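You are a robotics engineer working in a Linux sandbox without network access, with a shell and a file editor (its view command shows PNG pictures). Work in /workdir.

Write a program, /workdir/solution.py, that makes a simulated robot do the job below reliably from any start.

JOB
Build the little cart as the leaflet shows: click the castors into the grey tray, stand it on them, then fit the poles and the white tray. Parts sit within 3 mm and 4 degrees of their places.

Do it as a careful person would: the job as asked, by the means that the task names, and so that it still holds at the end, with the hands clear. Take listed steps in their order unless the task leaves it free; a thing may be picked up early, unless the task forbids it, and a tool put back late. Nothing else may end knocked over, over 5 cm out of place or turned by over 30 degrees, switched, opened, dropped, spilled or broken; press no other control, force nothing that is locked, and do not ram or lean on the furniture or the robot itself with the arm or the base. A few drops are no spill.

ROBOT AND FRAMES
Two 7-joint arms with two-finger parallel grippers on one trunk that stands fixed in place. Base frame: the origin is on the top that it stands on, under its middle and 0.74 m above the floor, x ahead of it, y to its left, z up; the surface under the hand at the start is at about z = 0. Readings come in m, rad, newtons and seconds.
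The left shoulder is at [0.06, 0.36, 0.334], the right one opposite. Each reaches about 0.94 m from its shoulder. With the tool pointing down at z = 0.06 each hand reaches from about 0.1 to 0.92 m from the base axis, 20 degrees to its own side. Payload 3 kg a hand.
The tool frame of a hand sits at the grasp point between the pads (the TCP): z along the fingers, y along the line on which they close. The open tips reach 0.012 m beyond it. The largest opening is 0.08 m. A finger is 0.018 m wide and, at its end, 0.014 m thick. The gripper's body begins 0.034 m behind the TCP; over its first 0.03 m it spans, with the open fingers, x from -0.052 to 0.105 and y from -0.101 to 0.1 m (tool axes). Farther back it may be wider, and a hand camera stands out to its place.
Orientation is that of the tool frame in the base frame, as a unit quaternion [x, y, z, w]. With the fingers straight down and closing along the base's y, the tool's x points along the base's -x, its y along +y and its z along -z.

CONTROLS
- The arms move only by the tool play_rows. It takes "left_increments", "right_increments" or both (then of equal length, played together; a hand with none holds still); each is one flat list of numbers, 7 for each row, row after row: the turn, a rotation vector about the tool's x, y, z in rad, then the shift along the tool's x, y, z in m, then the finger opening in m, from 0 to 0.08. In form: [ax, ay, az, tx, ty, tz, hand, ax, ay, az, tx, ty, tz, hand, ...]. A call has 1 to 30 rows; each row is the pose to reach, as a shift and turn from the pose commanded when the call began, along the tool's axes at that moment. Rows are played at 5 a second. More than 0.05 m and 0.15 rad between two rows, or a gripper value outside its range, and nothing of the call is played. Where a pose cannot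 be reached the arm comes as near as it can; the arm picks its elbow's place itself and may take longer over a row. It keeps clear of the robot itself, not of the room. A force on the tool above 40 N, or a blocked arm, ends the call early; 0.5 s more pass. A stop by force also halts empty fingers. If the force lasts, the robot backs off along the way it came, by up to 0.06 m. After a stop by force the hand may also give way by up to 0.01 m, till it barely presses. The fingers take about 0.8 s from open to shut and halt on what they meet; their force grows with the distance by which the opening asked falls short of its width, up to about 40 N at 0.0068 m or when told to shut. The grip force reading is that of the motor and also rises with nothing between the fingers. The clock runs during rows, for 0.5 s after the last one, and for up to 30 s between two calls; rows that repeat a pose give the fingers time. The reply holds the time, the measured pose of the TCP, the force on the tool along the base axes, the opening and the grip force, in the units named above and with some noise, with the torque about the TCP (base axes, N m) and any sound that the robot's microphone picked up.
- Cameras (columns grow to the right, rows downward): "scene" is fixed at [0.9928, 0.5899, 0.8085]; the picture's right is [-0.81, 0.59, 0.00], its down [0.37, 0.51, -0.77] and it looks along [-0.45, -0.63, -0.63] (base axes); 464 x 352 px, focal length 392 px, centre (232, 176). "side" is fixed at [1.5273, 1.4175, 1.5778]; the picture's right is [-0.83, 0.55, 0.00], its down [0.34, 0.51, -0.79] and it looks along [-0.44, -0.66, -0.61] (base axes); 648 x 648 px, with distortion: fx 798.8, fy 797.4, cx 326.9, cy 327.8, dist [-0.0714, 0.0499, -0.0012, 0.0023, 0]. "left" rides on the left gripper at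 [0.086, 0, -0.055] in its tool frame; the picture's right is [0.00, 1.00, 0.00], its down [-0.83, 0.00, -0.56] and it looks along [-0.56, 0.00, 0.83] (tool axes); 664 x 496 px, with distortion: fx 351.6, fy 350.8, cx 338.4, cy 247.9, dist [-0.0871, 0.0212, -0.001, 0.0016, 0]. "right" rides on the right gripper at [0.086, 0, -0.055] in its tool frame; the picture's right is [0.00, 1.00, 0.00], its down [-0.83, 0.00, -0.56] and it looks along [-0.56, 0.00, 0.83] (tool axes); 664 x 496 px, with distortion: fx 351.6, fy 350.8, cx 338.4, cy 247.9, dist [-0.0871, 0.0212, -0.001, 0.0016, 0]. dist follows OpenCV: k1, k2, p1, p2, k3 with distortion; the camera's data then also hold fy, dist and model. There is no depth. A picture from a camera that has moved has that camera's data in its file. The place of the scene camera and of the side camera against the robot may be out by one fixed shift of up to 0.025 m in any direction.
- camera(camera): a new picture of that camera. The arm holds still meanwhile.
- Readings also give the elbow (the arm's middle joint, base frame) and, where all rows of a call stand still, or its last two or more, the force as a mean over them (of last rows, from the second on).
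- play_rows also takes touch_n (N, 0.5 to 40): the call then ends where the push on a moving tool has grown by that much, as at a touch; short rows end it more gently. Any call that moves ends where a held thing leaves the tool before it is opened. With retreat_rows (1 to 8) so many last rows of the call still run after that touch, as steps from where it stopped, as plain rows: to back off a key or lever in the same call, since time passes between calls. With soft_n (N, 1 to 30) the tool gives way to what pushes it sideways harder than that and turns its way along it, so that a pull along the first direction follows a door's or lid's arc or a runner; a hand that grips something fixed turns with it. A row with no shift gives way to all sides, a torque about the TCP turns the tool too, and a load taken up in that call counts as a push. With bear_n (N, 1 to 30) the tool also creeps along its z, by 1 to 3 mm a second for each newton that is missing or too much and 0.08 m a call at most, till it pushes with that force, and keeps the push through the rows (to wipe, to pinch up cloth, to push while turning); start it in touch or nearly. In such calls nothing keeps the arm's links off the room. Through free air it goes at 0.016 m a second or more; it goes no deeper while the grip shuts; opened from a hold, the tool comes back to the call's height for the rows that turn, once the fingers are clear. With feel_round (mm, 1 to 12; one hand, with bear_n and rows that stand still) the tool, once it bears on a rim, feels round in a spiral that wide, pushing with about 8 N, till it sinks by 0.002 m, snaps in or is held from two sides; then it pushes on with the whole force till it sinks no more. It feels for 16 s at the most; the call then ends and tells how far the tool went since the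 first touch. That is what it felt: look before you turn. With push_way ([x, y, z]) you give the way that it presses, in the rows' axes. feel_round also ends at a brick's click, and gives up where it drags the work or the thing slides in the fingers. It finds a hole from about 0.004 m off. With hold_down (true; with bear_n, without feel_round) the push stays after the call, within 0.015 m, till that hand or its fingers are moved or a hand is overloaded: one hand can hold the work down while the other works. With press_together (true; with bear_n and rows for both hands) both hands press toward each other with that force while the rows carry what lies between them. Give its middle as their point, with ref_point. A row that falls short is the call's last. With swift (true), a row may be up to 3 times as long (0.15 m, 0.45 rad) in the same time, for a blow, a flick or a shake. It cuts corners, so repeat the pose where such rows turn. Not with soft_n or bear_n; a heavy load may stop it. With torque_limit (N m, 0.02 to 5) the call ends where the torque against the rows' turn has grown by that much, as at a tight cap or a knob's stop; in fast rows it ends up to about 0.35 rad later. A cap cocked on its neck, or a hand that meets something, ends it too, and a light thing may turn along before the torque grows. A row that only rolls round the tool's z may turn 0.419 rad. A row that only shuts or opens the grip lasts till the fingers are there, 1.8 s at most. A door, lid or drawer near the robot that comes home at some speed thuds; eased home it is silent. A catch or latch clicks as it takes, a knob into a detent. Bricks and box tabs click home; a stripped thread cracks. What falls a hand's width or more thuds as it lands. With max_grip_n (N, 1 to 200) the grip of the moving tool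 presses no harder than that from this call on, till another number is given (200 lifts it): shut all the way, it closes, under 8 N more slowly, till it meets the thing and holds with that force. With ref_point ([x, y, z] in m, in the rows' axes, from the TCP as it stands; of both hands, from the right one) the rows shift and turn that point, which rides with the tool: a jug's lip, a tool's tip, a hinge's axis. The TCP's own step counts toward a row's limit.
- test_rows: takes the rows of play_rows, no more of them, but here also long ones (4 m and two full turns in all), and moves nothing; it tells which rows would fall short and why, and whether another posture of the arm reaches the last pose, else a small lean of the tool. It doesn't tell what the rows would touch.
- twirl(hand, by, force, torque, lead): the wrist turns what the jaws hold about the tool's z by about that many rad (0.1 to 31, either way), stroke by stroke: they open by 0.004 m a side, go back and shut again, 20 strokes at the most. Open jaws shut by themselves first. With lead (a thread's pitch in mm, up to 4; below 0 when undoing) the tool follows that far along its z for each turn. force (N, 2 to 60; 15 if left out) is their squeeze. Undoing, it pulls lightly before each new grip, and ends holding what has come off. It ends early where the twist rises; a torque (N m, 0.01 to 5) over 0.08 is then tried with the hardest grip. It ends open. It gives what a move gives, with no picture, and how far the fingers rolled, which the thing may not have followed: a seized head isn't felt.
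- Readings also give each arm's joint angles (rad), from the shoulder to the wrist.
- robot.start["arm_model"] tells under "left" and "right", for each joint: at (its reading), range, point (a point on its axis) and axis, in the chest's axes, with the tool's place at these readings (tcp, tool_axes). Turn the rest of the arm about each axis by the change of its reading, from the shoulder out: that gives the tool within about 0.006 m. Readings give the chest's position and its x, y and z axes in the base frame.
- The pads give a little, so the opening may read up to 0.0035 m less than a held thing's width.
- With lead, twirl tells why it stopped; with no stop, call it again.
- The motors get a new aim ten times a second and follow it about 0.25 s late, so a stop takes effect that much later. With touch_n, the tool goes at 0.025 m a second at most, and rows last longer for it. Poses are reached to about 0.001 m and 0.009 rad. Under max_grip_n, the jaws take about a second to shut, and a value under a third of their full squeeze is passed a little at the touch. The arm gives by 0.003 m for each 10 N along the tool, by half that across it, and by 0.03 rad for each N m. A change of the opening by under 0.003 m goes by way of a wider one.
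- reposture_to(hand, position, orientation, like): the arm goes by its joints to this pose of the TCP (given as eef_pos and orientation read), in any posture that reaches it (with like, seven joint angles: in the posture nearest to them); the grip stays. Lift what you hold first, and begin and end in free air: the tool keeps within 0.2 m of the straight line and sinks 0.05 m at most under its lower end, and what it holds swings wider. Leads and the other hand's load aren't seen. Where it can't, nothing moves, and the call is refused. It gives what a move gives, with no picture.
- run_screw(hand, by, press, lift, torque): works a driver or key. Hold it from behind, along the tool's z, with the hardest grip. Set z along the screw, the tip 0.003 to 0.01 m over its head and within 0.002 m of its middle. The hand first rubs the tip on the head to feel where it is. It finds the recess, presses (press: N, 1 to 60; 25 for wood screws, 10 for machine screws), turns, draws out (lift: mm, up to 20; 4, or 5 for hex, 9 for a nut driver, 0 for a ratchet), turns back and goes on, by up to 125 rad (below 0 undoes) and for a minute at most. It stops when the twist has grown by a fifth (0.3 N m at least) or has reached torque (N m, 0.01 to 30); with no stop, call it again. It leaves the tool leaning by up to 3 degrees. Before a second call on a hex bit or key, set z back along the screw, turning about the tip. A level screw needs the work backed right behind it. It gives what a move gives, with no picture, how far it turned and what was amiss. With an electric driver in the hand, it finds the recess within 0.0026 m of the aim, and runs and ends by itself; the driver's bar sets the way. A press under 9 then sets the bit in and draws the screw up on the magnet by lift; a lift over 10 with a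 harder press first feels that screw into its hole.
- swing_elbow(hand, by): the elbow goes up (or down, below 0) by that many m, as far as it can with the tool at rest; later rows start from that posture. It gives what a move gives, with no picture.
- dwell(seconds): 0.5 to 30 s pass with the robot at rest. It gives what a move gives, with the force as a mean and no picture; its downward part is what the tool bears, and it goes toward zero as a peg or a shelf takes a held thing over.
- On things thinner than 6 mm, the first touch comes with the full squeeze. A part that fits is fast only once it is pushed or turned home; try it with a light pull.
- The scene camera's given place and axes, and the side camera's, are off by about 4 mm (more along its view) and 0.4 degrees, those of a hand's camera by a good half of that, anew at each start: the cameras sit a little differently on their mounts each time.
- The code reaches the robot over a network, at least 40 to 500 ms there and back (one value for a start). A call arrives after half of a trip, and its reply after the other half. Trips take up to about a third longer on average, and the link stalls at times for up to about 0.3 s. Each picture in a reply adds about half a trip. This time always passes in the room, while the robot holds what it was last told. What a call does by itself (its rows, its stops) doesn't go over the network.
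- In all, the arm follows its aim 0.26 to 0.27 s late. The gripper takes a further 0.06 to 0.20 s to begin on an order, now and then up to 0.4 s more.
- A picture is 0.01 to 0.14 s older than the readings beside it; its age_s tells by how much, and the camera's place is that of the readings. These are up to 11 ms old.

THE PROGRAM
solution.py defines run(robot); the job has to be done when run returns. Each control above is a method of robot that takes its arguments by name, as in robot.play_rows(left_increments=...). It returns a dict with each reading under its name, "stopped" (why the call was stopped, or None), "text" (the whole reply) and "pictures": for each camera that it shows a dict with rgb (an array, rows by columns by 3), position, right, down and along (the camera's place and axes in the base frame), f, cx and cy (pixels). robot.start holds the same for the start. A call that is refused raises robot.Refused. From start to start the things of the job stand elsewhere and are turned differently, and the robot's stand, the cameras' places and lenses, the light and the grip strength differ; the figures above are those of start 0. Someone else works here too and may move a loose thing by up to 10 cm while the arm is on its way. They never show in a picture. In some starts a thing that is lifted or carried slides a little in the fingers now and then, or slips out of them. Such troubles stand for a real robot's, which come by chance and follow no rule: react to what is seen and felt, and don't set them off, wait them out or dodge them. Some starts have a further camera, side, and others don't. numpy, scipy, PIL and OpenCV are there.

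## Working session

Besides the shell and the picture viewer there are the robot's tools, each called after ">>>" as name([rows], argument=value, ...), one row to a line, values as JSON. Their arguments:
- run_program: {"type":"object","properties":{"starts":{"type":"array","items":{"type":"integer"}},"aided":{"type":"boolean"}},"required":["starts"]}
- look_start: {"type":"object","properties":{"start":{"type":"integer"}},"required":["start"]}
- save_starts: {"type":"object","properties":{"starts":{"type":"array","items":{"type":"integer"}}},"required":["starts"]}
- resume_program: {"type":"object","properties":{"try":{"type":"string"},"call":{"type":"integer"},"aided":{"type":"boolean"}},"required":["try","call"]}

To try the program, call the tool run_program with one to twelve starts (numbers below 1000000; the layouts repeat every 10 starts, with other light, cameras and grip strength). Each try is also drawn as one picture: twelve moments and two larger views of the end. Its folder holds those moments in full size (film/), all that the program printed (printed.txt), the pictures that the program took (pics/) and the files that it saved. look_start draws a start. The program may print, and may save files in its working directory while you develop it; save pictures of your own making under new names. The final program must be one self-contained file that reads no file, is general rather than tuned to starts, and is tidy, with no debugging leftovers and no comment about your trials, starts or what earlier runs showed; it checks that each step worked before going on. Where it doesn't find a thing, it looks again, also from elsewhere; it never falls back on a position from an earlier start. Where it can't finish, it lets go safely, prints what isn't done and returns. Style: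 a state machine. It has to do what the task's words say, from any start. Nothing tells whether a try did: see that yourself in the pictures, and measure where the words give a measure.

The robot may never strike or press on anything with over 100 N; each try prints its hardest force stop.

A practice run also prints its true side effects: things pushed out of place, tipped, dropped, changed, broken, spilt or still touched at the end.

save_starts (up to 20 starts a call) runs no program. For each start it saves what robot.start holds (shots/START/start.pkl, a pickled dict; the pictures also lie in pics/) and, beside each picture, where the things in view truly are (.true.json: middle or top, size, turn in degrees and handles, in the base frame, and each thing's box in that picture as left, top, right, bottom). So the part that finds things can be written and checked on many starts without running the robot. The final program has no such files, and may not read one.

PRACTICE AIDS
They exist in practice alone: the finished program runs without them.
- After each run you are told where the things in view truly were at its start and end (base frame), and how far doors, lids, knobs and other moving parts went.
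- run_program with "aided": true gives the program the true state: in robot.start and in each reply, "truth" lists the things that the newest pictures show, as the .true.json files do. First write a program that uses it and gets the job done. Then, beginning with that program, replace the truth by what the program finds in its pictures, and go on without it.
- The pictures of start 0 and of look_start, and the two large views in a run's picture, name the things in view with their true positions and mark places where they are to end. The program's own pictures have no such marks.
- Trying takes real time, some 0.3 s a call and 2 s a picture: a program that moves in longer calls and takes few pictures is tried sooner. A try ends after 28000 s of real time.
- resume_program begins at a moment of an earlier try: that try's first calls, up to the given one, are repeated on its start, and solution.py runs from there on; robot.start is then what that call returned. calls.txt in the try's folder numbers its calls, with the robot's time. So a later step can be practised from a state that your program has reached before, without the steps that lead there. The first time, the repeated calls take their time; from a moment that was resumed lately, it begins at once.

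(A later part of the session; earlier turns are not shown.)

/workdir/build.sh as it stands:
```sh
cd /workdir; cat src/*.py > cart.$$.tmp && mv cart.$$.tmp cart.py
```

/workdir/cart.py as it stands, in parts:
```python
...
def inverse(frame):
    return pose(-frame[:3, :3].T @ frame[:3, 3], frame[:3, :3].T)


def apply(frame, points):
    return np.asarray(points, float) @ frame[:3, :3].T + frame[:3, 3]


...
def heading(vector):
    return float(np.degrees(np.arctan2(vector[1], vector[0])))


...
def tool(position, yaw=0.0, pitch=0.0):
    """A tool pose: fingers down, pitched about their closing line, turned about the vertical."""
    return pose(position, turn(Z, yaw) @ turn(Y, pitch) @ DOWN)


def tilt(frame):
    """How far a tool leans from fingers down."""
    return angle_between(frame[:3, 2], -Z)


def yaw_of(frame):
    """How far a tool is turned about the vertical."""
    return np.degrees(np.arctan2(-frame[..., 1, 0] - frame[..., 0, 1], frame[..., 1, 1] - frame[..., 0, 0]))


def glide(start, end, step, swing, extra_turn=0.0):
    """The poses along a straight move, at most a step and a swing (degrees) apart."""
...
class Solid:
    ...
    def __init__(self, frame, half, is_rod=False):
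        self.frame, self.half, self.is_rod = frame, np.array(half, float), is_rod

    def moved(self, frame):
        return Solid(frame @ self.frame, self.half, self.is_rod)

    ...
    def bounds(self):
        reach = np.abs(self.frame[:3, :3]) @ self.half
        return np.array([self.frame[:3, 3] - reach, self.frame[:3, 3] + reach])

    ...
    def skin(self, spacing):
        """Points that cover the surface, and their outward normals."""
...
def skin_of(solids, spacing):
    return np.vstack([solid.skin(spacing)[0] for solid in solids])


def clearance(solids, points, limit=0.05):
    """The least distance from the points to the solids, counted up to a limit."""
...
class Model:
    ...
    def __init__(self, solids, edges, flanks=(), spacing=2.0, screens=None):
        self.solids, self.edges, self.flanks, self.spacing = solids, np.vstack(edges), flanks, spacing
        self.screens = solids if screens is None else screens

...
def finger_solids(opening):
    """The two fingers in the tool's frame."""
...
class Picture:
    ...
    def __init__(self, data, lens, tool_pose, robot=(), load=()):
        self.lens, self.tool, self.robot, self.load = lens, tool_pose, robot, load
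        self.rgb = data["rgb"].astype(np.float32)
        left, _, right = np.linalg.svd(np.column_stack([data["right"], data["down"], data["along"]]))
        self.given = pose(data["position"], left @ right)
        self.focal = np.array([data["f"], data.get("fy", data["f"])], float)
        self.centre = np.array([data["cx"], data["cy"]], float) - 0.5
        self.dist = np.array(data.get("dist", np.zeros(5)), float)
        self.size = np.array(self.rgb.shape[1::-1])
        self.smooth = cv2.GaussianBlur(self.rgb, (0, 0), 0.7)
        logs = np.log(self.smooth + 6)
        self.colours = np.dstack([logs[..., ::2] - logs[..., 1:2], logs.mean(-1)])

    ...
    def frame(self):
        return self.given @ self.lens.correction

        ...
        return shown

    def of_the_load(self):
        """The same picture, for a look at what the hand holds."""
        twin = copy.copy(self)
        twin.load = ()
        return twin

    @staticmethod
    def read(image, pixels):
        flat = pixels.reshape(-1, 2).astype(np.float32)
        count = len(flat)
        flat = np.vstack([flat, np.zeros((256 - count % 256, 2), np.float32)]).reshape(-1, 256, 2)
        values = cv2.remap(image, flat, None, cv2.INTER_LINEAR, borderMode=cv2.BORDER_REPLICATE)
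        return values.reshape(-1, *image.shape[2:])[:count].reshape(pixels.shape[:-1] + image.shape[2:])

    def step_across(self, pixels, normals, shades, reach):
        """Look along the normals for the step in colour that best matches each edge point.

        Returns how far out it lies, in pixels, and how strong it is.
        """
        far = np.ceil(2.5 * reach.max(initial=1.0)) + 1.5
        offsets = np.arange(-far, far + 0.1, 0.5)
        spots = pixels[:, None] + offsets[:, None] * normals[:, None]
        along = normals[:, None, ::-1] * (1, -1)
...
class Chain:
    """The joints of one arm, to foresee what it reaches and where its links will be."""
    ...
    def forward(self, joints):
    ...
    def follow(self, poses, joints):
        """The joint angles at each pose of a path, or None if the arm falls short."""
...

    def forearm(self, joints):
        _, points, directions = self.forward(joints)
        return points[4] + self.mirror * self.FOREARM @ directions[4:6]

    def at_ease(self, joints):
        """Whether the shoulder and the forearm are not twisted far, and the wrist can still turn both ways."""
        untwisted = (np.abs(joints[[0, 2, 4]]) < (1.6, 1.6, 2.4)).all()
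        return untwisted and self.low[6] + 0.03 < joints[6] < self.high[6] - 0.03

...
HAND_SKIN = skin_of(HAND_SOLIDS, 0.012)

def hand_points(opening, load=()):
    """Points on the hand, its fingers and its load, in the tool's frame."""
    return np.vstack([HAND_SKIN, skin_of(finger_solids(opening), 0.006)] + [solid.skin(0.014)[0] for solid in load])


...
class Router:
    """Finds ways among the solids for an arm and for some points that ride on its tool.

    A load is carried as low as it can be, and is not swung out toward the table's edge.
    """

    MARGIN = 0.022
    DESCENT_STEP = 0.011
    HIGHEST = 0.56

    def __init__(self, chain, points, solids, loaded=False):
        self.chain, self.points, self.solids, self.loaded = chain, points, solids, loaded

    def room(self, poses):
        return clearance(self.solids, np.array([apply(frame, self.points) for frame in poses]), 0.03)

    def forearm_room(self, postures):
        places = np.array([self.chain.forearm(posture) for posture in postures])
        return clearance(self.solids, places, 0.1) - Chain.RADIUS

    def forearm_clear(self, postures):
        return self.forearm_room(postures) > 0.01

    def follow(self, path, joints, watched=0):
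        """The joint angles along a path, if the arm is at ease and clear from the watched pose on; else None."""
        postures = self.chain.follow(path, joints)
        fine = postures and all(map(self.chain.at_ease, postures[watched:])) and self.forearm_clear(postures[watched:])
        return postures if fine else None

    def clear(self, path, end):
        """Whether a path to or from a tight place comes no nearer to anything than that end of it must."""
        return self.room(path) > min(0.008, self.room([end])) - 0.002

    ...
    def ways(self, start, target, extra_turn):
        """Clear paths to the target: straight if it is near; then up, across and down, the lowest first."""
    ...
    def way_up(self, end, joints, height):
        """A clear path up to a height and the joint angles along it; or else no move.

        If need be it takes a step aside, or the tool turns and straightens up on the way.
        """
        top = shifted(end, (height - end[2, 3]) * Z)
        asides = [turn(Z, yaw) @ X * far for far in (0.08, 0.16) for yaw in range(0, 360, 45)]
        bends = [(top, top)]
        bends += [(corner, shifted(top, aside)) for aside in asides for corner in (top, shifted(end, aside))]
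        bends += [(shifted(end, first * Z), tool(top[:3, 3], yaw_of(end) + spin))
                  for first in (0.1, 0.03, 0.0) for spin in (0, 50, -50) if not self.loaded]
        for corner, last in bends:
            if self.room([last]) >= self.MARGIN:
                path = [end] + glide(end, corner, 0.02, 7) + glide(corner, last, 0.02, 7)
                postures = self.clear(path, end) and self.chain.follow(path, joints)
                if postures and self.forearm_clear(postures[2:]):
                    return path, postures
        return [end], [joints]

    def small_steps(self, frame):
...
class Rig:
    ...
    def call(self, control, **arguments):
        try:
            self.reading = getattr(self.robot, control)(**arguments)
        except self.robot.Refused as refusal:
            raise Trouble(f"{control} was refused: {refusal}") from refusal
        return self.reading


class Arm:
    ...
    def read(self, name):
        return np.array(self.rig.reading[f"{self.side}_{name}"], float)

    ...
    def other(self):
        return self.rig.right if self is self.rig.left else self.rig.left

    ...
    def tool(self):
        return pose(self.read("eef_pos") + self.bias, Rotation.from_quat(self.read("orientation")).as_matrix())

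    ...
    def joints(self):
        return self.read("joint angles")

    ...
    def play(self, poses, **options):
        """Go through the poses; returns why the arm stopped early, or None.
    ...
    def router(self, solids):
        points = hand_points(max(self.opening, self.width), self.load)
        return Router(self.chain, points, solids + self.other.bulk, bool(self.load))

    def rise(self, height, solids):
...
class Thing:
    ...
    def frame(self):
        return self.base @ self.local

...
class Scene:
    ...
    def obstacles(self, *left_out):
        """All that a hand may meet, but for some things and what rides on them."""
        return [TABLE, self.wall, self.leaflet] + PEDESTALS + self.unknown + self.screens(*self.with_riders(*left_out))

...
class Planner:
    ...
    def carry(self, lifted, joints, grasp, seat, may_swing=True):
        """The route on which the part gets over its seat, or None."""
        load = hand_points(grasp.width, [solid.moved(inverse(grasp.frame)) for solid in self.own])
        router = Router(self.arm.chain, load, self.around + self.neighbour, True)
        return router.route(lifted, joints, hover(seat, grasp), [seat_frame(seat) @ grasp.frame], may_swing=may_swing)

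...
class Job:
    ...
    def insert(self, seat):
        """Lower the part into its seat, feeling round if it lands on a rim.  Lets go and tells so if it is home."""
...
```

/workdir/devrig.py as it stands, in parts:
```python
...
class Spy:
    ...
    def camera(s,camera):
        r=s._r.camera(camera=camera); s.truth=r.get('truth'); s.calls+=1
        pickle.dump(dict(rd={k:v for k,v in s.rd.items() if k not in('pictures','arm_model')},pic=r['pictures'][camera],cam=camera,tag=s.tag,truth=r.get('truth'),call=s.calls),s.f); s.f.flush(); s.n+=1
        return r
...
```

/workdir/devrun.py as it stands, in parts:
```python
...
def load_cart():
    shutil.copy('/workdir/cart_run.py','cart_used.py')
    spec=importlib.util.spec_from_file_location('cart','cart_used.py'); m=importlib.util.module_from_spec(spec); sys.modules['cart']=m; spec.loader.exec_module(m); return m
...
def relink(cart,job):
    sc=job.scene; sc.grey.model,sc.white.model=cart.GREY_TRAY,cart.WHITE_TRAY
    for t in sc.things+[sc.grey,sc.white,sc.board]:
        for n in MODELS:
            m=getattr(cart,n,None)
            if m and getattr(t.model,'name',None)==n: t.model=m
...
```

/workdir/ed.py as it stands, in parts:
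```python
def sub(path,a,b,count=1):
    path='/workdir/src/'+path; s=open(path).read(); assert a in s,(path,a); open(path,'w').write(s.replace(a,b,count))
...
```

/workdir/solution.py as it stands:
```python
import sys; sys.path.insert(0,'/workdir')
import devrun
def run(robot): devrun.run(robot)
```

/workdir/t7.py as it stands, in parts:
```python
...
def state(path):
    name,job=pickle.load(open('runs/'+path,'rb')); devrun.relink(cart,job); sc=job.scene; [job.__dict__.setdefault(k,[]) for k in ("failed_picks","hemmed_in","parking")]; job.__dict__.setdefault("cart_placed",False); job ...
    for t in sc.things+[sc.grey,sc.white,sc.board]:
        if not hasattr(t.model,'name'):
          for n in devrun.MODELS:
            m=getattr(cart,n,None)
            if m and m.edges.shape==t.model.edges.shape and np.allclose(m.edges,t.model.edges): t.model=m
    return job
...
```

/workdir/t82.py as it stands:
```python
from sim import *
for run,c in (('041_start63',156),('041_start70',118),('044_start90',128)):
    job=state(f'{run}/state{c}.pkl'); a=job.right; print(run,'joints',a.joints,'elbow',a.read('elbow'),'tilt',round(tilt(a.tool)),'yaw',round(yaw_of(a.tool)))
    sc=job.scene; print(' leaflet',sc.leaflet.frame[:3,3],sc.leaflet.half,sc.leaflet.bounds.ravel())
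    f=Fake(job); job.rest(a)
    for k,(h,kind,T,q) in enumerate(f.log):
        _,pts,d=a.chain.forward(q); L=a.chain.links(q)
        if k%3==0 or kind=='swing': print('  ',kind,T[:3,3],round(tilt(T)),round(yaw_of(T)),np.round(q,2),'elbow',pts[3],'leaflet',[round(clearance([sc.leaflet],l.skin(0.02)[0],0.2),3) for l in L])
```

```bash
cd /workdir; cat src/f_scene.py
```

```text
# ------------------------------------------------------------------------------- scene

# Shares of a thing's edges that have to match.  A tray that has slid along its length may still reach the lower one.
SURE, QUITE_SURE = 0.5, 0.62
HALF_TURN = pose(rotation=turn(Z, 180))
BELLY_UP = pose(rotation=turn(X, 180))
CART_HEIGHT = 0.089
TOP_ABOVE_CART = POLE_LENGTH - SOCKET_DEPTH - WHITE_SOCKET_DEPTH + WHITE_TRAY.height
TRAY_HALF = (0.140, 0.095)
TABLE = box((-1000, 2000), (-2000, 2000), (-1000, 0))
PEDESTALS = [rod((50, y, 0), (50, y, 200), 105) for y in (-360, 360)]
STRAY = Model([rod((0, 0, -21), (0, 0, 32), 36)], [ring((0, 0, 0), Z, 20)])
ANY_POLE = Model([rod((0, 0, -90), (0, 0, 90), 24)], [ring((0, 0, 0), Z, 8)])


class Thing:
    """A thing of the job.  It may ride on a carrier: another thing, or an arm."""

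    def __init__(self, kind, model, frame=np.eye(4), carrier=None):
        self.kind, self.model = kind, model
        self.put(frame, carrier)

    def put(self, frame, carrier):
        self.carrier = carrier
        self.local = inverse(self.base) @ frame

    @property
    def base(self):
        if self.carrier is None:
            return np.eye(4)
        return self.carrier.tool if isinstance(self.carrier, Arm) else self.carrier.frame

    @property
    def frame(self):
        return self.base @ self.local

    @property
    def centre(self):
        return self.frame[:3, 3]

    @property
    def solids(self):
        return self.model.at(self.frame)

    @property
    def holder(self):
        """The arm that bears it, or None."""
        return self.carrier.holder if isinstance(self.carrier, Thing) else self.carrier


def anything_below(height):
    return box((0, 800), (-800, 600), (-1000, height / MM))


def glimpse_grey_tray(pictures):
    """The rough pose of the upturned grey tray, from cameras that are not calibrated yet."""
    height = GREY_TRAY.hull.moved(BELLY_UP).bounds[1, 2]
    frame, _ = search(GREY_TRAY, pictures, plasticlike, height, TRAY_HALF, [BELLY_UP], sigmas=UNCALIBRATED)
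    return pose(frame[:3, 3] * (1, 1, 0), turn(Z, heading(frame[:3, 0]))) @ BELLY_UP


def wall_at(y):
    return box((-1000, 2000), (-2000, y / MM - 5), (0, 2000))


def leaflet_wedge(foot, width):
    """The leaflet as a slab that leans back from the middle of its front edge."""
    return Solid(foot @ pose(rotation=turn(Y, -24)) @ pose([-0.1, 0, 0.15]), [0.1, width / 2 + 0.01, 0.15])


def leaflet_from(patch):
    """The leaflet's wedge from the longest straight stretch in the front of its patch."""
    front = np.array([(patch[patch[:, 1] == y, 0].max(), y, 0) for y in np.unique(patch[:, 1])])
    stretches = [(yaw, local[np.abs(local[:, 0] - x) < 0.003]) for yaw in range(-30, 31)
                 for local in [front @ turn(Z, yaw)] for x in local[::3, 0]]
    yaw, edge = max(stretches, key=lambda stretch: len(stretch[1]))
    sideways = (patch @ turn(Z, yaw))[:, 1]
    middle = [edge[:, 0].mean() + 0.004, (sideways.min() + sideways.max()) / 2, 0]
    return leaflet_wedge(pose(rotation=turn(Z, yaw)) @ pose(middle), max(np.ptp(sideways), 0.42))


class Scene:
    """What is known of the table and of the things on it."""

    def __init__(self):
        self.grey = Thing("grey tray", GREY_TRAY, pose(rotation=turn(Z, 90)) @ BELLY_UP)
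        self.white = Thing("white tray", WHITE_TRAY)
        self.board = Thing("board", BOARD)
        self.things, self.unknown = [], [anything_below(0.2)]
        self.table = np.zeros(CELLS.shape[:2], np.uint8)
        self.wall = wall_at(-0.68)
        self.leaflet = leaflet_wedge(pose([0.33, -0.03, 0]), 0.6)
        self.leaflet_seen = self.disturbed = False

    def on(self, carrier, kind=None):
        return [thing for thing in self.things if thing.carrier is carrier and kind in (None, thing.kind)]

    def count(self, kind):
        return sum(thing.kind == kind for thing in self.things)

    def whole(self, thing):
        """The solids of a thing and of all that rides on it."""
        return thing.solids + [solid for rider in self.on(thing) for solid in self.whole(rider)]

    def riding(self, thing):
        """The solids that are carried along with a thing in a hand."""
        return [solid for rider in self.on(thing) if rider.holder for solid in rider.solids]

    def screens(self, *left_out):
        return [solid for thing in self.things if not thing.holder and thing not in left_out for solid in thing.solids]

    def with_riders(self, *things):
        return [*things] + [rider for thing in things for rider in self.on(thing)]

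    def obstacles(self, *left_out):
        """All that a hand may meet, but for some things and what rides on them."""
        return [TABLE, self.wall, self.leaflet] + PEDESTALS + self.unknown + self.screens(*self.with_riders(*left_out))

    @property
    def trays(self):
        return self.grey, self.white

    @property
    def cart_stands(self):
        """Whether the grey tray stands level on its castors."""
        grey = self.grey
        return not grey.holder and angle_between(grey.frame[:3, 2], Z) < 2 and abs(grey.centre[2] - CART_HEIGHT) < 0.005

    @property
    def poles_fitted(self):
        return len(self.on(self.grey, "pole")) == 4

    def confirm(self, thing, pictures, sigmas=FLAT, least_share=SURE, spreads=(0.004, 0.012), pivot=None):
        """Fit a thing near its known pose and keep the result, if the pictures bear it out."""
        screens = self.screens(thing) + self.riding(thing)
        best, share = thing.frame, 0.0
        for spread in spreads:
            frame, share_now = fit(thing.model, thing.frame, pictures, sigmas, spread, screens, pivot)
            if share_now > share:
                best, share = frame, share_now
            if share > 0.7:
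                break
        if share > least_share:
            thing.put(best, thing.carrier)
        return share > least_share

    def confirm_standing(self, part, pictures):
        """The same for a part that stands in a hole, where it may lean.  One good picture will do."""
        foot = part.frame @ pose(-0.075 * (part.kind == "pole") * np.sign(part.frame[2, 2]) * Z)
        choices = [pictures] + [[picture] for picture in pictures] * (len(pictures) > 1)
        return any(self.confirm(part, chosen, IN_A_HOLE, SURE, (0.003, 0.008), foot) for chosen in choices)

    def in_view(self, thing, pictures):
        points = apply(thing.frame, thing.model.edges[:, :3])
        return np.mean(np.any([picture.shows(points) for picture in pictures], axis=0)) > 0.6

    def stays(self, thing, pictures):
        """Whether nothing speaks against a tray or the board being where it was."""
        return thing in self.things and bool(
            thing.holder or not self.in_view(thing, pictures) or self.confirm(thing, pictures))

    def update(self, pictures):
        """Take stock from pictures of the table.  What is in a hand, in the cart or out of view is kept."""
        self.things = [thing for thing in self.things if thing in (self.board, self.grey, self.white)
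                       or thing.holder or thing.carrier is self.grey or not self.in_view(thing, pictures)]
        self.table |= table_top(pictures)
        self.wall = wall_at(CELLS[self.table > 0][:, 1].min())
        self.find_board(pictures)
        self.find_trays(pictures)
        if not any(tray.holder for tray in self.trays):
            self.find_the_rest(pictures)
        self.unknown = []

    def enter(self, thing, frame, share, pictures):
        """Enter a tray or the board that a search has found, if the pictures bear it out."""
        if thing is not self.board and frame[:3, 0] @ thing.frame[:3, 0] < 0:
            frame = frame @ HALF_TURN
        self.things = [other for other in self.things if other is not thing]
        thing.put(frame, None)
        if not self.confirm(thing, pictures) and share < QUITE_SURE:
            raise Trouble(f"the {thing.kind} is not found")
        self.things.append(thing)

    def find_board(self, pictures):
        """Find the board, and the parts that stand in its holes."""
        board = self.board
        if not self.stays(board, pictures):
            self.enter(board, *search(BOARD, pictures, woodlike, 0.009, (0.155, 0.095), (pose(), HALF_TURN)), pictures)
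        kinds = (("pole", POLE, BOARD_POLE_SEATS), ("castor", CASTOR, BOARD_CASTOR_SEATS))
        parts = [Thing(kind, model, board.frame @ seat, board)
                 for kind, model, seats in kinds for seat in self.free_seats(board, seats)]
        parts = [part for part in parts if self.in_view(part, pictures)
                 and covered(pictures, np.array([[*part.centre[:2], z] for z in np.linspace(0.048, 0.064, 5)]))]
        self.things += parts
        for part in parts:
            if not self.confirm_standing(part, pictures):
                self.things.remove(part)
                if part.kind == "pole":
                    self.things.append(Thing("unknown", ANY_POLE, part.frame, board))

    def find_trays(self, pictures):
        """Find the trays that have moved, a lost one first.  Once the poles are in, the white one may be on them."""
        grey, white = self.trays
        if white.carrier is grey:
            white.put(white.frame, None)
        for tray in sorted((white, grey) if self.poles_fitted else (grey, white), key=lambda tray: tray in self.things):
            if self.stays(tray, pictures):
                continue
            if tray is grey and not white.holder and white.centre[2] > TOP_ABOVE_CART and self.poles_fitted:
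                grey.put(pose([*white.centre[:2], CART_HEIGHT], turn(Z, heading(grey.frame[:3, 0]) + wrapped(
                    heading(white.frame[:3, 0]) - heading(grey.frame[:3, 0]), 180))), None)
            else:
                self.enter(tray, *self.search_tray(tray, pictures), pictures)
        above = apply(inverse(grey.frame) @ white.frame, POSTS) - TOP_ABOVE_CART * Z
        if not white.holder and np.abs(np.abs(above) - np.abs(POSTS)).max() < 0.012:
            white.put(white.frame, grey)

    def search_tray(self, tray, pictures):
        """The pose of a tray and its support: level on the table or the poles, or after a mishap anyhow."""
        if tray is self.grey:
            stances = [BELLY_UP] + [pose(CART_HEIGHT * Z)] * (len(self.on(tray, "castor")) == 4)
        else:
            stances = [pose(WHITE_TRAY.height * Z)] + [pose((CART_HEIGHT + TOP_ABOVE_CART) * Z)] * self.poles_fitted
        others = [other for other in self.trays if other is not tray and other in self.things and not other.holder]
        frame, share = best_of(search(tray.model, pictures, plasticlike, tray.model.hull.moved(stance).bounds[1, 2],
                                      TRAY_HALF, [stance], [other.centre for other in others]) for stance in stances)
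        if not self.disturbed:
            return frame, share
        wheels = [HOOD.moved(castor.local) for castor in self.on(tray, "castor")]
        screens = self.screens(self.board, tray, *self.on(tray)) + [self.leaflet] + PEDESTALS
        level = fit(tray.model, frame, pictures, FLAT, 0.004, screens + [wheel.moved(frame) for wheel in wheels])
        print("level", level[0][:3, 3], level[0][:3, 2], level[1])  # dev
        if level[1] > 0.78:
            return level
        floors = self.board.solids + [other.model.hull.moved(other.frame) for other in others]
        leaning = locate_tray(tray.model, wheels, pictures, self.table, screens, floors)
        print("leaning", leaning[0][:3, 3], leaning[0][:3, 2], leaning[1])  # dev
        return leaning if leaning[1] > level[1] + 0.05 else level

    def find_the_rest(self, pictures):
        """Enter the leaflet, and whatever lies loose on the table, the board or a tray."""
        def loose(*more_screens):
            return unexplained(pictures, self.table, heights(self.board.solids),
                               self.screens(self.board) + holes + PEDESTALS + list(more_screens))

        def is_leaflet(patch):
            return len(patch) * CELL ** 2 > 0.006 and patch[:, 0].mean() < 0.4

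        holes = [solid.moved(self.board.frame) for solid in BOARD_HOLE_MOUTHS]
        if not self.leaflet_seen or any(map(is_leaflet, loose(self.leaflet))):
            for patch in filter(is_leaflet, loose()):
                self.leaflet, self.leaflet_seen = leaflet_from(patch), True
        found = loose(self.leaflet)
        for tray in self.trays if self.count("castor") < 4 else ():
            found += odd_patches(pictures, tray.solids[0], self.screens(*self.trays, self.board))
        for patch in sorted(found, key=len, reverse=True):
            known = [thing.centre for thing in self.things if thing.kind in ("stray", "castor")]
            if all(np.linalg.norm(patch.mean(0) - centre) > 0.04 for centre in known):
                self.things.append(Thing("stray", STRAY, pose(patch.mean(0))))

    def guess_pole(self, pictures):
        """The likeliest pose of a loose pole, or None if nothing in the pictures looks like one."""
        trays, poles = self.trays, [thing for thing in self.things if thing.kind == "pole"]
        rims = [solid for tray in trays for solid in tray.solids if solid.bounds[1, 2] > tray.solids[0].bounds[1, 2]]
        screens = rims + [pole.solids[0] for pole in poles] + [self.leaflet] + PEDESTALS
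        solids = [solid for thing in (*trays, *poles, self.board) for solid in thing.solids] + [TABLE]
        frame, likeness = locate_pole(pictures, self.table, screens, [tray.solids[0] for tray in trays], solids)
        print("pole guess", frame[:3, 3], frame[:3, 2], likeness)  # dev
        return frame if likeness > 0.35 * len(pictures) else None

    def enter_pole(self, guess, pictures):
        """Enter a loose pole, if the pictures show one about there.  It takes the place of what was not known."""
        vague = [thing for thing in self.things if thing.kind in ("stray", "unknown")]
        frame, share = best_of(fit(POLE, guess @ pose(slide * Z), pictures, FREE, 0.004, self.screens(*vague))
                               for slide in np.arange(-0.03, 0.031, 0.01))
        print("pole fit", frame[:3, 3], frame[:3, 2], share)  # dev
        if share > SURE:
            sunk = POLE_RADIUS - clearance(self.screens(*vague) + [TABLE], apply(frame, POLE_SPINE))
            centre = frame[:3, 3] + np.clip(sunk, 0, 0.003) * Z
            pole = Thing("pole", POLE, pose(centre, axes(frame[:3, 2], Z + 0.01 * X)))
            skin = skin_of(pole.solids, 0.01)
            self.things = [pole] + [t for t in self.things if t not in vague or clearance(t.solids, skin) > 0.01]
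        return share > SURE

    def free_seats(self, carrier, frames):
        taken = [thing.local[:3, 3] for thing in self.on(carrier)]
        return [frame for frame in frames if all(np.linalg.norm(frame[:3, 3] - other) > 0.03 for other in taken)]

    def belly_seats(self, castor, stances):
        """Poses in which a castor has room between the ribs of the upturned grey tray, which keep it from rolling."""
        grey = self.grey
        if angle_between(grey.frame[:3, 2], -Z) > 3:
            return []
        around = self.screens(castor, grey) + grey.solids[1:]
        frames = [grey.frame @ pose([x, 0, -0.028]) @ BELLY_UP @ shifted(stance, -0.008 * stance[1, 2] * Y)
                  for x in (0, -0.055, 0.055) for stance in stances if abs(stance[1, 1]) < 0.1]
        return [frame for frame in frames if clearance(around, skin_of(CASTOR.at(frame), 0.008)) > 0.005]

    def run_off(self, centre, axle, solids):
        """The risk that a thing rolls off the table once it is set going, unless one of the solids stops it."""
        ways = np.array([turn(Z, yaw) @ np.cross(axle, Z) for yaw in (-20, 0, 20, 160, 180, 200)])
        distances = np.arange(0.01, 0.6, 0.01)
        runs = distances[-1] * under(centre + distances[:, None, None] * ways, self.table).mean(0)
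        return np.mean(np.exp(-runs / 0.25) * ~hidden(solids, centre, centre + (runs[:, None] + 0.03) * ways))

    def table_seats(self, part, stances, near, step, count=12):
        """Poses in which a part has room on the table, with their costs.

        They are best near a point, away from the table's edge and the shoulders, and where the part can't roll far.
        """
        walled = CELLS[..., 1] < self.wall.bounds[1, 1] + 0.03
        inland = cv2.distanceTransform(self.table | walled, cv2.DIST_L2, 3) * CELL
        spots = np.insert(CELLS[::step, ::step].reshape(-1, 2), 2, 0.0, 1)
        costs = (5 * np.linalg.norm(spots[:, :2] - near[:2], axis=1) + 25 * (0.18 - under(spots, inland)).clip(0)
                 + sum(40 * (0.27 - pedestal.distance(spots)).clip(0) for pedestal in PEDESTALS))
        around = [solid for solid in self.obstacles(part) if solid is not TABLE]
        skin = apply(inverse(part.frame), skin_of(self.whole(part), 0.014))
        radius = max(np.sort(np.ptp(skin, axis=0))[1] / 2, 0.05)
        room = np.min([solid.distance(spots + 0.005 * Z) for solid in around] + [under(spots, inland) - 0.01], axis=0)
        axle, found = {"castor": Y, "pole": Z}.get(part.kind), []
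        for k in np.flatnonzero(room > radius)[np.argsort(costs[room > radius])]:
            for frame in (shifted(stance, spots[k]) for stance in stances):
                points = apply(frame, skin)
                margin = min(clearance(around, points, 0.04), under(points, inland).min())
                if margin > 0.012:
                    risk = 0.0 if axle is None else self.run_off(frame[:3, 3], frame[:3, :3] @ axle, around)
                    found.append((frame, costs[k] + 30 * (0.04 - margin) + 20 * risk))
            if len(found) >= count * len(stances):
                break
        return sorted(found, key=lambda seat: seat[1])
```

```bash
cd /workdir; cat > t83.py <<'E'
from sim import *
job=state('044_start90/state284.pkl'); a=job.right; sc=job.scene
print('joints',a.joints,'tool',a.tool[:3,3],tilt(a.tool),yaw_of(a.tool),'elbow',a.read('elbow'))
print('cart',sc.grey.centre,heading(sc.grey.frame[:3,0]),[p.centre for p in sc.on(sc.grey,'pole')])
T=a.tool.copy(); T[2,3]=0.0917
q=a.chain.follow(glide(a.tool,T,0.01,5),a.joints)[-1]; print(q)
F=a.chain.forearm(q); print(F)
load=[s.moved(T) for s in a.load]
print('load',[round(clearance(load,f[None],0.3)-0.065,3) for f in F])
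print('leaflet',[round(clearance([sc.leaflet],f[None],0.3)-0.065,3) for f in F])
print('other',[round(clearance(a.other.bulk,f[None],0.3)-0.065,3) for f in F])
print('hand vs poles', clearance([s for p in sc.on(sc.grey,'pole') for s in p.solids], apply(a.tool,hand_points(0.01)),0.2))
for s in HAND_SOLIDS: print(s.bounds.ravel())
E
python t83.py; sed -n 182,215p runs/044_start90/trace.txt | cut -c1-220
```

```text
joints [ 0.761  0.478  0.03   2.053 -0.042  0.6    0.82 ] tool [0.4798 0.0641 0.1035] 0.8021274190682781 0.11459152082900122 elbow [ 0.2178 -0.2071  0.5753]
cart [ 0.4802 -0.0289  0.1143] -179.59495741406218 [array([0.3559, 0.0483, 0.1787]), array([0.6019, 0.05  , 0.1817]), array([ 0.603 , -0.106 ,  0.1818])]
[ 0.7623  0.5032  0.029   2.0494 -0.0434  0.5797  0.8219]
[[ 0.2751 -0.1494  0.6052]
 [ 0.2981 -0.1253  0.5554]
 [ 0.3212 -0.1012  0.5055]
 [ 0.3222 -0.0567  0.4553]
 [ 0.3232 -0.0122  0.4051]
 [ 0.3371  0.0241  0.3509]
 [ 0.3584  0.0536  0.2968]
 [ 0.3914  0.0231  0.2973]
 [ 0.4208 -0.0041  0.2977]]
load [0.235, 0.235, np.float64(0.223), np.float64(0.158), np.float64(0.095), np.float64(0.032), np.float64(-0.025), np.float64(-0.011), np.float64(0.021)]
leaflet [0.235, 0.235, np.float64(0.218), np.float64(0.18), np.float64(0.146), np.float64(0.13), np.float64(0.127), np.float64(0.158), np.float64(0.185)]
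other [0.235, 0.235, 0.235, 0.235, 0.235, 0.235, 0.235, 0.235, 0.235]
hand vs poles 0.00396249037835391
[-0.021 -0.101 -0.07   0.021  0.101 -0.034]
[-0.029 -0.101 -0.108  0.029  0.101 -0.07 ]
[-0.053 -0.019 -0.079 -0.021  0.019 -0.041]
[ 0.0228 -0.006  -0.1006  0.0902  0.006  -0.0644]
[ 0.075 -0.017 -0.083  0.111  0.017 -0.047]
[-0.038 -0.094 -0.15   0.038  0.    -0.11 ]
[-0.006  0.    -0.13   0.006  0.104 -0.108]
[-0.047 -0.047 -0.295  0.047  0.047 -0.108]
== survey call 287 pic 78 t 635 real 743 cpu 77
  [288] play_ r 641.6   [0.4543, -0.4251, 0.3787] F [-0.1, 1.1, -1.1] [-0.05, -0.02, 0.01] g 0.0354 ['hardest press of base, trunk or arm so far: 39 N']
  [289] play_ r 643.0   [0.449, -0.511, 0.38] F [0.0, 0.7, 0.1] [-0.04, -0.01, 0.0] g 0.0354 ['hardest press of base, trunk or arm so far: 39 N']
  [290] play_ l 646.8   [0.5637, 0.0499, 0.3875] F [0.5, -0.1, 0.4] [-0.01, 0.0, 0.01] g 0.0396 ['hardest press of base, trunk or arm so far: 39 N']
  [292] play_ l 649.8   [0.5647, 0.3194, 0.3894] F [-0.3, -0.4, 0.9] [-0.01, -0.01, 0.02] g 0.0396 ['hardest press of base, trunk or arm so far: 39 N']
  [294] play_ l 652.9   [0.4508, 0.4292, 0.3809] F [-0.4, -0.4, 0.1] [0.03, 0.0, -0.01] g 0.0396 ['hardest press of base, trunk or arm so far: 39 N']
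  [295] play_ r 655.8   [0.5647, -0.5307, 0.3873] F [-0.7, -0.1, -0.2] [0.04, -0.03, -0.01] g 0.0354 ['hardest press of base, trunk or arm so far: 39 N']
  [297] play_ r 659.0   [0.5646, -0.2498, 0.3868] F [0.3, 0.1, 0.5] [-0.01, -0.01, -0.02] g 0.0354 ['hardest press of base, trunk or arm so far: 39 N']
== take_stock call 298 pic 82 t 659 real 765 cpu 77
    fit board pic81 [0.92] moved 0.6 0.0 -> [ 510.24 -402.25    0.41] yaw 0.28 z [-0.0002  0.0016  1.    ]
    fit grey tray pic81 [0.34, 0.7] moved 6.4 7.6 -> [481.11 -36.32  88.61] yaw -172.44 z [-0.0002 -0.0003  1.    ]
    fit white tray pic81 [0.89] moved 0.3 0.0 -> [487.47 260.52  40.03] yaw -65.54 z [-0.0008  0.0004  1.    ]
    things boa@-[ 510. -402.    0.] cas@gr cas@gr cas@gr gre@-[481. -36.  89.] whi@-[487. 261.  40.] cas@gr pol@gr pol@gr pol@gr str@-[ 498. -277.   21.]
== seek_pole call 298 pic 82 t 659 real 766 cpu 78
  [299] play_ r 663.4   [0.4498, -0.1912, 0.3828] F [-0.1, 0.2, -0.5] [0.01, -0.01, -0.01] g 0.0354 ['hardest press of base, trunk or arm so far: 39 N']
  [301] play_ r 667.8   [0.4132, -0.3261, 0.3831] F [0.6, 0.1, 0.1] [0.01, -0.02, 0.01] g 0.0354 ['hardest press of base, trunk or arm so far: 39 N']
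  [303] play_ r 671.9   [0.5476, -0.3625, 0.3822] F [-0.1, 0.1, 0.0] [0.0, -0.01, 0.0] g 0.0354 ['hardest press of base, trunk or arm so far: 39 N']
  [305] play_ r 673.0   [0.5475, -0.3625, 0.3822] F [0.0, 0.2, -0.2] [0.01, -0.01, 0.0] g 0.0354 ['hardest press of base, trunk or arm so far: 39 N']
  [306] repos r 674.6   [0.5438, -0.3334, 0.461] F [0.2, 0.7, -0.2] [0.0, 0.03, 0.01] g 0.0354 ['hardest press of base, trunk or arm so far: 39 N']
  [307] repos r 676.2   [0.5582, -0.2779, 0.4529] F [0.0, 0.2, 0.2] [0.03, -0.02, -0.01] g 0.0354 ['hardest press of base, trunk or arm so far: 39 N']
  [308] repos r 677.8   [0.5832, -0.228, 0.3821] F [1.2, 0.8, -0.4] [0.01, 0.01, -0.01] g 0.0354 ['hardest press of base, trunk or arm so far: 39 N']
  [309] repos r 678.6   [0.583, -0.2281, 0.3823] F [-0.7, -0.1, 0.0] [0.01, 0.02, -0.03] g 0.0354 ['hardest press of base, trunk or arm so far: 39 N']
pole guess [ 0.4922 -0.2794  0.008 ] [-0.9682 -0.2501  0.0018] 3.697939840415629
  [311] play_ r 682.9   [0.4663, -0.2945, 0.3337] F [-0.6, 0.8, -0.3] [0.01, -0.01, -0.01] g 0.0354 ['hardest press of base, trunk or arm so far: 39 N']
  [313] play_ r 685.2   [0.5748, -0.2328, 0.321] F [0.7, 0.2, 0.4] [-0.02, -0.03, -0.01] g 0.0354 ['hardest press of base, trunk or arm so far: 39 N']
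pole fit [ 0.496  -0.2783  0.0081] [-0.9676 -0.2527  0.0022] 0.8151510810439789
== fetch_pole call 314 pic 88 t 685 real 792 cpu 80
plan right pole [ 0.496  -0.2783  0.0082] tilts 30 60 (0.03, 0.016, 2.0, False) [ 0.3694 -0.1299  0.1546]
  [315] play_ r 692.6   [0.5694, -0.2609, 0.1565] F [-0.1, -0.6, 0.3] [-0.03, -0.03, -0.01] g 0.0294 ['hardest press of base, trunk or arm so far: 39 N']
    fit pole pic88 [0.9] moved 1.7 0.4 -> [ 494.62 -278.48    7.18] yaw -0.04 z [-0.9679 -0.251   0.0097]
    fit pole pic88 [0.92] moved 1.1 0.3 -> [ 493.88 -278.66    6.33] yaw 4.91 z [-0.9678 -0.2511  0.0148]
  [317] play_ r 693.7   [0.5694, -0.2608, 0.1569] F [-0.1, 0.3, 0.3] [-0.02, -0.01, -0.02] g 0.0294 ['hardest press of base, trunk or arm so far: 39 N']
  [318] repos r 695.1   [0.5667, -0.2601, 0.1566] F [-0.7, -0.6, -0.2] [0.04, 0.03, -0.03] g 0.0294 ['hardest press of base, trunk or arm so far: 39 N']
  [319] repos r 695.9   [0.5675, -0.2598, 0.1378] F [0.5, -0.4, 0.3] [0.03, -0.01, 0.0] g 0.0294 ['hardest press of base, trunk or arm so far: 39 N']
```

```bash
cd /workdir; cat > e11.py <<'E'
import sys; sys.path.insert(0,'/workdir')
import devrun, pickle, numpy as np
from devrig import Spy
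def run(robot):
    cart=devrun.load_cart(); spy=Spy(robot,False)
    name,job=pickle.load(open('/workdir/runs/041_start63/state156.pkl','rb')); job.rig.robot=spy; job.rig.call('dwell',seconds=0.5)
    devrun.relink(cart,job); a=job.right
    target=cart.tool([0.45,-0.51,0.38],45)
    route=a.router(job.scene.obstacles()).route(a.aim,a.joints,target,[],0.001)
    shot=False
    for k in range(0,len(route.path),2):
        a.play(route.path[k:k+2])
        lean=[l for l in job.rig.reading['text'].split('\n') if 'leant' in l]
        print(k,np.round(a.tool[:3,3],3),np.round(a.joints,2),a.read('elbow'),lean)
        if lean and not shot:
            shot=True
            for c in ('side','scene'):
                try: robot.camera(camera=c)
                except robot.Refused as e: print(e)
E
printf "import sys; sys.path.insert(0,'/workdir')\nfrom e11 import run\n" > solution.py; cp cart.py cart_run.py; grep -n "def clearance" -A14 src/*.py
```

```text
src/a_geometry.py:210:def clearance(solids, points, limit=0.05):
src/a_geometry.py-211-    """The least distance from the points to the solids, counted up to a limit."""
src/a_geometry.py-212-    points = points.reshape(-1, 3)
src/a_geometry.py-213-    columns = np.ascontiguousarray(points.T)
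src/a_geometry.py-214-    bounds = np.array([solid.bounds for solid in solids])
src/a_geometry.py-215-    gaps = np.maximum(bounds[:, 0] - columns.max(1), columns.min(1) - bounds[:, 1]).max(1)
src/a_geometry.py-216-    for k in np.argsort(gaps):
src/a_geometry.py-217-        reach = max(limit, 0)
src/a_geometry.py-218-        if gaps[k] > reach:
src/a_geometry.py-219-            break
src/a_geometry.py-220-        near = ((columns > bounds[k, 0, :, None] - reach) & (columns < bounds[k, 1, :, None] + reach)).all(0)
src/a_geometry.py-221-        if near.any():
src/a_geometry.py-222-            limit = min(limit, solids[k].distance(points[near]).min())
src/a_geometry.py-223-    return limit
src/a_geometry.py-224-
```

>>> resume_program(try="041_start63", call=156)

```text
start 63: the program ran to its end; ended at 439 s after 12 calls; force stops 0; side effects: none; picture: runs/045_start63/film.png
truly, at the start (base frame, m): grey cart tray middle [0.489, -0.087, 0.021], turned 90.0 degrees; cart pole middle [0.465, -0.443, 0.099], turned 0.0 degrees; cart pole middle [0.465, -0.363, 0.099], turned 0.0 degrees; cart pole middle [0.395, -0.443, 0.099], turned 0.0 degrees; cart pole middle [0.395, -0.363, 0.099], turned 0.0 degrees; white cart tray middle [0.531, 0.264, 0.021], turned 124.0 degrees; castor middle [0.615, -0.443, 0.043], turned 90.0 degrees; castor middle [0.328, -0.358, 0.016], turned -99.0 degrees; castor middle [0.535, -0.443, 0.043], turned 90.0 degrees; castor middle [0.547, -0.617, 0.021], turned -146.0 degrees; cart parts board middle [0.51, -0.403, 0.02], turned 90.0 degrees
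truly, at the end (base frame, m): grey cart tray middle [0.49, -0.09, 0.021], turned 90.0 degrees; cart pole middle [0.465, -0.443, 0.099], turned 0.0 degrees; cart pole middle [0.465, -0.363, 0.099], turned 0.0 degrees; cart pole middle [0.395, -0.443, 0.099], turned 0.0 degrees; cart pole middle [0.395, -0.363, 0.099], turned 0.0 degrees; white cart tray middle [0.531, 0.264, 0.021], turned 124.0 degrees; castor middle [0.402, -0.213, 0.06], turned 90.0 degrees; castor middle [0.402, 0.032, 0.06], turned 91.0 degrees; castor middle [0.558, -0.214, 0.06], turned 90.0 degrees; castor middle [0.558, 0.032, 0.06], turned 90.0 degrees
0 [ 0.56  -0.006  0.115] [ 1.52  0.73 -0.94  2.25 -0.62 -0.12  1.5 ] [ 0.1395 -0.1177  0.5378] []
2 [ 0.562 -0.047  0.115] [ 1.52  0.73 -1.01  2.33 -0.63 -0.21  1.48] [ 0.1403 -0.1208  0.5367] []
4 [ 0.562 -0.088  0.115] [ 1.52  0.75 -1.06  2.4  -0.63 -0.31  1.44] [ 0.1416 -0.1214  0.5395] []
6 [ 0.561 -0.127  0.114] [ 1.51  0.79 -1.13  2.45 -0.7  -0.41  1.48] [ 0.1482 -0.1166  0.5318] []
8 [ 0.561 -0.129  0.151] [ 1.56  0.64 -1.2   2.48 -0.75 -0.31  1.43] [ 0.1395 -0.1448  0.5698] []
10 [ 0.56  -0.13   0.189] [ 1.64  0.49 -1.29  2.5  -0.8  -0.2   1.37] [ 0.1295 -0.1864  0.6011] []
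12 [ 0.56  -0.13   0.226] [ 1.79  0.34 -1.44  2.5  -0.83 -0.07  1.32] [ 0.1123 -0.2308  0.6293] []
14 [ 0.56  -0.126  0.266] [ 2.12  0.21 -1.74  2.49 -0.86  0.08  1.27] [ 0.1034 -0.2751  0.6457] []
16 [ 0.561 -0.126  0.306] [ 2.56  0.21 -2.15  2.5  -0.61  0.17  1.02] [ 0.0778 -0.2901  0.6501] []
18 [ 0.562 -0.127  0.343] [ 2.71  0.28 -2.28  2.48 -0.34  0.23  0.79] [ 0.0491 -0.2872  0.6518] []
20 [ 0.56  -0.126  0.381] [ 2.76  0.36 -2.31  2.45 -0.12  0.32  0.6 ] [ 0.0252 -0.2835  0.6495] []
```

```bash
cd /workdir; cat > t84.py <<'E'
import pickle,numpy as np
np.set_printoptions(precision=2,suppress=True,linewidth=200)
def recs(run):
    f=open(f'runs/{run}/log.pks','rb')
    while True:
        try: yield pickle.load(f)
        except EOFError: return
for run,c in (('035_start5',226),('027_start0',138),('027_start3',207)):
    for r in recs(run):
        if abs(r['call']-c)<8: print(run,r['call'],np.array(r['rd']['right_joint angles']),r['rd']['right_elbow'],r['rd']['right_eef_pos'])
E
python t84.py
```

```text
Traceback (most recent call last):
  File "/workdir/t84.py", line 9, in <module>
    for r in recs(run):
             ~~~~^^^^^
  File "/workdir/t84.py", line 4, in recs
    f=open(f'runs/{run}/log.pks','rb')
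FileNotFoundError: [Errno 2] No such file or directory: 'runs/035_start5/log.pks'
```

```bash
cd /workdir; cat ed.py; cat > /tmp/e.py <<'E'
import sys; sys.path.insert(0,'/workdir')
from ed import *
sub(E,'''    def forearm(self, joints):
        _, points, directions = self.forward(joints)
        return points[4] + self.mirror * self.FOREARM @ directions[4:6]
''','''    def forearm(self, joints):
        """The balls of the forearm in the base frame and in the tool's."""
        frame, points, directions = self.forward(joints)
        balls = points[4] + self.mirror * self.FOREARM @ directions[4:6]
        return balls, apply(inverse(frame), balls)
''')
sub(E,'''    """Finds ways among the solids for an arm and for some points that ride on its tool.

    A load is carried as low as it can be, and is not swung out toward the table's edge.
    """
''','''    """Finds ways among the solids for an arm, for the points of its hand, and for its load.

    A load is carried as low as it can be, and is not swung out toward the table's edge.
    """
''')
sub(E,'''    def __init__(self, chain, points, solids, loaded=False):
        self.chain, self.points, self.solids, self.loaded = chain, points, solids, loaded
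''','''    def __init__(self, chain, hand, solids, load=()):
        self.chain, self.solids, self.load = chain, solids, load
        self.points = np.vstack([hand] + [solid.skin(0.014)[0] for solid in load])
''')
sub(E,'''        places = np.array([self.chain.forearm(posture) for posture in postures])
        return clearance(self.solids, places, 0.1) - Chain.RADIUS
''','''        places, from_tool = map(np.array, zip(*map(self.chain.forearm, postures)))
        room = clearance(self.solids, places, 0.1)
        return (clearance(self.load, from_tool, room) if self.load else room) - Chain.RADIUS
''')
sub(E,'''def hand_points(opening, load=()):
    """Points on the hand, its fingers and its load, in the tool's frame."""
    return np.vstack([HAND_SKIN, skin_of(finger_solids(opening), 0.006)] + [solid.skin(0.014)[0] for solid in load])
''','''def hand_points(opening):
    """Points on the hand and its fingers, in the tool's frame."""
    return np.vstack([HAND_SKIN, skin_of(finger_solids(opening), 0.006)])
''')
sub(E,'''        points = hand_points(max(self.opening, self.width), self.load)
        return Router(self.chain, points, solids + self.other.bulk, bool(self.load))
''','''        return Router(self.chain, hand_points(max(self.opening, self.width)), solids + self.other.bulk, self.load)
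''')
sub(G,'''        load = hand_points(grasp.width, [solid.moved(inverse(grasp.frame)) for solid in self.own])
        router = Router(self.arm.chain, load, self.around + self.neighbour, True)
''','''        load = [solid.moved(inverse(grasp.frame)) for solid in self.own]
        router = Router(self.arm.chain, hand_points(grasp.width), self.around + self.neighbour, load)
''')
sub(E,'''        If need be it takes a step aside, or the tool turns and straightens up on the way.
        """
''','''        If need be, or to spare the shoulder a twist, it takes a step aside, or the tool turns and straightens up.
        """
''')
sub(E,'''        for corner, last in bends:
            if self.room([last]) >= self.MARGIN:
                path = [end] + glide(end, corner, 0.02, 7) + glide(corner, last, 0.02, 7)
                postures = self.clear(path, end) and self.chain.follow(path, joints)
                if postures and self.forearm_clear(postures[2:]):
                    return path, postures
        return [end], [joints]
''','''        best, least_twist = ([end], [joints]), np.inf
        for corner, last in bends:
            if least_twist > self.FAIR_TWIST and self.room([last]) >= self.MARGIN:
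                path = [end] + glide(end, corner, 0.02, 7) + glide(corner, last, 0.02, 7)
                postures = self.clear(path, end) and self.chain.follow(path, joints)
                if postures and Chain.twist(postures) < least_twist and self.forearm_clear(postures[2:]):
                    best, least_twist = (path, postures), Chain.twist(postures)
        return best
''')
sub(E,'''    HIGHEST = 0.56
''','''    HIGHEST = 0.56
    FAIR_TWIST = 1.9
''')
sub(E,'''    def at_ease(self, joints):
        """Whether the shoulder and the forearm are not twisted far, and the wrist can still turn both ways."""
        untwisted = (np.abs(joints[[0, 2, 4]]) < (1.6, 1.6, 2.4)).all()
''','''    @staticmethod
    def twist(postures):
        """How far the shoulder is twisted at the most."""
        return np.abs(postures)[:, [0, 2]].max()

    def at_ease(self, joints):
        """Whether the shoulder and the forearm are not twisted far, and the wrist can still turn both ways."""
        untwisted = self.twist([joints]) < 1.6 and abs(joints[4]) < 2.4
''')
s=open(E).read(); open(E,'w').write(s.replace('self.loaded','self.load'))
E
python /tmp/e.py; grep -n "hand_points\|loaded\|\.forearm(" src/*.py; sh build.sh; time python t82.py 2>&1 | cut -c1-130
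```

```text
def sub(path,a,b,count=1):
    path='/workdir/src/'+path; s=open(path).read(); assert a in s,(path,a); open(path,'w').write(s.replace(a,b,count))
def between(path,a,b,new):
    path='/workdir/src/'+path; s=open(path).read(); i=s.index(a); j=s.index(b,i) if b else len(s); open(path,'w').write(s[:i]+new+s[j:])
A,B,C,D,E,F,G,H='a_geometry.py b_models.py c_pictures.py d_search.py e_arms.py f_scene.py g_planning.py h_job.py'.split()
src/e_arms.py:86:def hand_points(opening):
src/e_arms.py:188:        farthest = max(start[0, 3], target[0, 3]) + 0.05 if self.loaded else np.inf
src/e_arms.py:192:                    if self.loaded:
src/e_arms.py:217:                  for first in (0.1, 0.03, 0.0) for spin in (0, 50, -50) if not self.loaded]
src/e_arms.py:231:        return steps if self.loaded else steps + glide(frame, tool(frame[:3, 3], yaw_of(frame)), 1, 6)[:1] + turns
src/e_arms.py:408:        return Router(self.chain, hand_points(max(self.opening, self.width)), solids + self.other.bulk, self.load)
src/g_planning.py:148:            self.hands[grasp.opening] = hand_points(grasp.opening)
src/g_planning.py:221:        router = Router(self.arm.chain, hand_points(grasp.width), self.around + self.neighbour, load)
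041_start63 joints [ 1.489  0.73  -0.86   2.157 -0.6   -0.024  1.51 ] elbow [ 0.145  -0.1146  0.532 ] tilt 39 yaw 0
 leaflet [ 0.1125 -0.0701  0.0964] [0.1    0.2241 0.15  ] [-0.0438 -0.2969 -0.0813  0.2687  0.1567  0.2741]
Traceback (most recent call last):
  File "/workdir/t82.py", line 5, in <module>
    f=Fake(job); job.rest(a)
                 ~~~~~~~~^^^
  File "/workdir/cart.py", line 2179, in rest
    return gap_between(arm.aim, target)[0] < 0.02 or arm.try_travel(target, self.scene.obstacles())
                                                     ~~~~~~~~~~~~~~^^^^^^^^^^^^^^^^^^^^^^^^^^^^^^^^
  File "/workdir/cart.py", line 1475, in try_travel
    route = self.router(solids).route(self.aim, self.joints, target, list(then), least_room)
  File "/workdir/cart.py", line 1336, in route
    direct = self.direct(start, joints, target, then)
  File "/workdir/cart.py", line 1261, in direct
    for path, watched in itertools.islice(self.ways(start, target, extra_turn), 10):
                         ~~~~~~~~~~~~~~~~^^^^^^^^^^^^^^^^^^^^^^^^^^^^^^^^^^^^^^^^^^
  File "/workdir/cart.py", line 1248, in ways
    farthest = max(start[0, 3], target[0, 3]) + 0.05 if self.loaded else np.inf
                                                        ^^^^^^^^^^^
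AttributeError: 'Router' object has no attribute 'loaded'. Did you mean: 'load'?Traceback (most recent call last):
  File "/tmp/e.py", line 86, in <module>
    s=open(E).read(); open(E,'w').write(s.replace('self.loaded','self.load'))
      ~~~~^^^
FileNotFoundError: [Errno 2] No such file or directory: 'e_arms.py'

real	0m0.491s
user	0m0.648s
sys	0m0.041s
```

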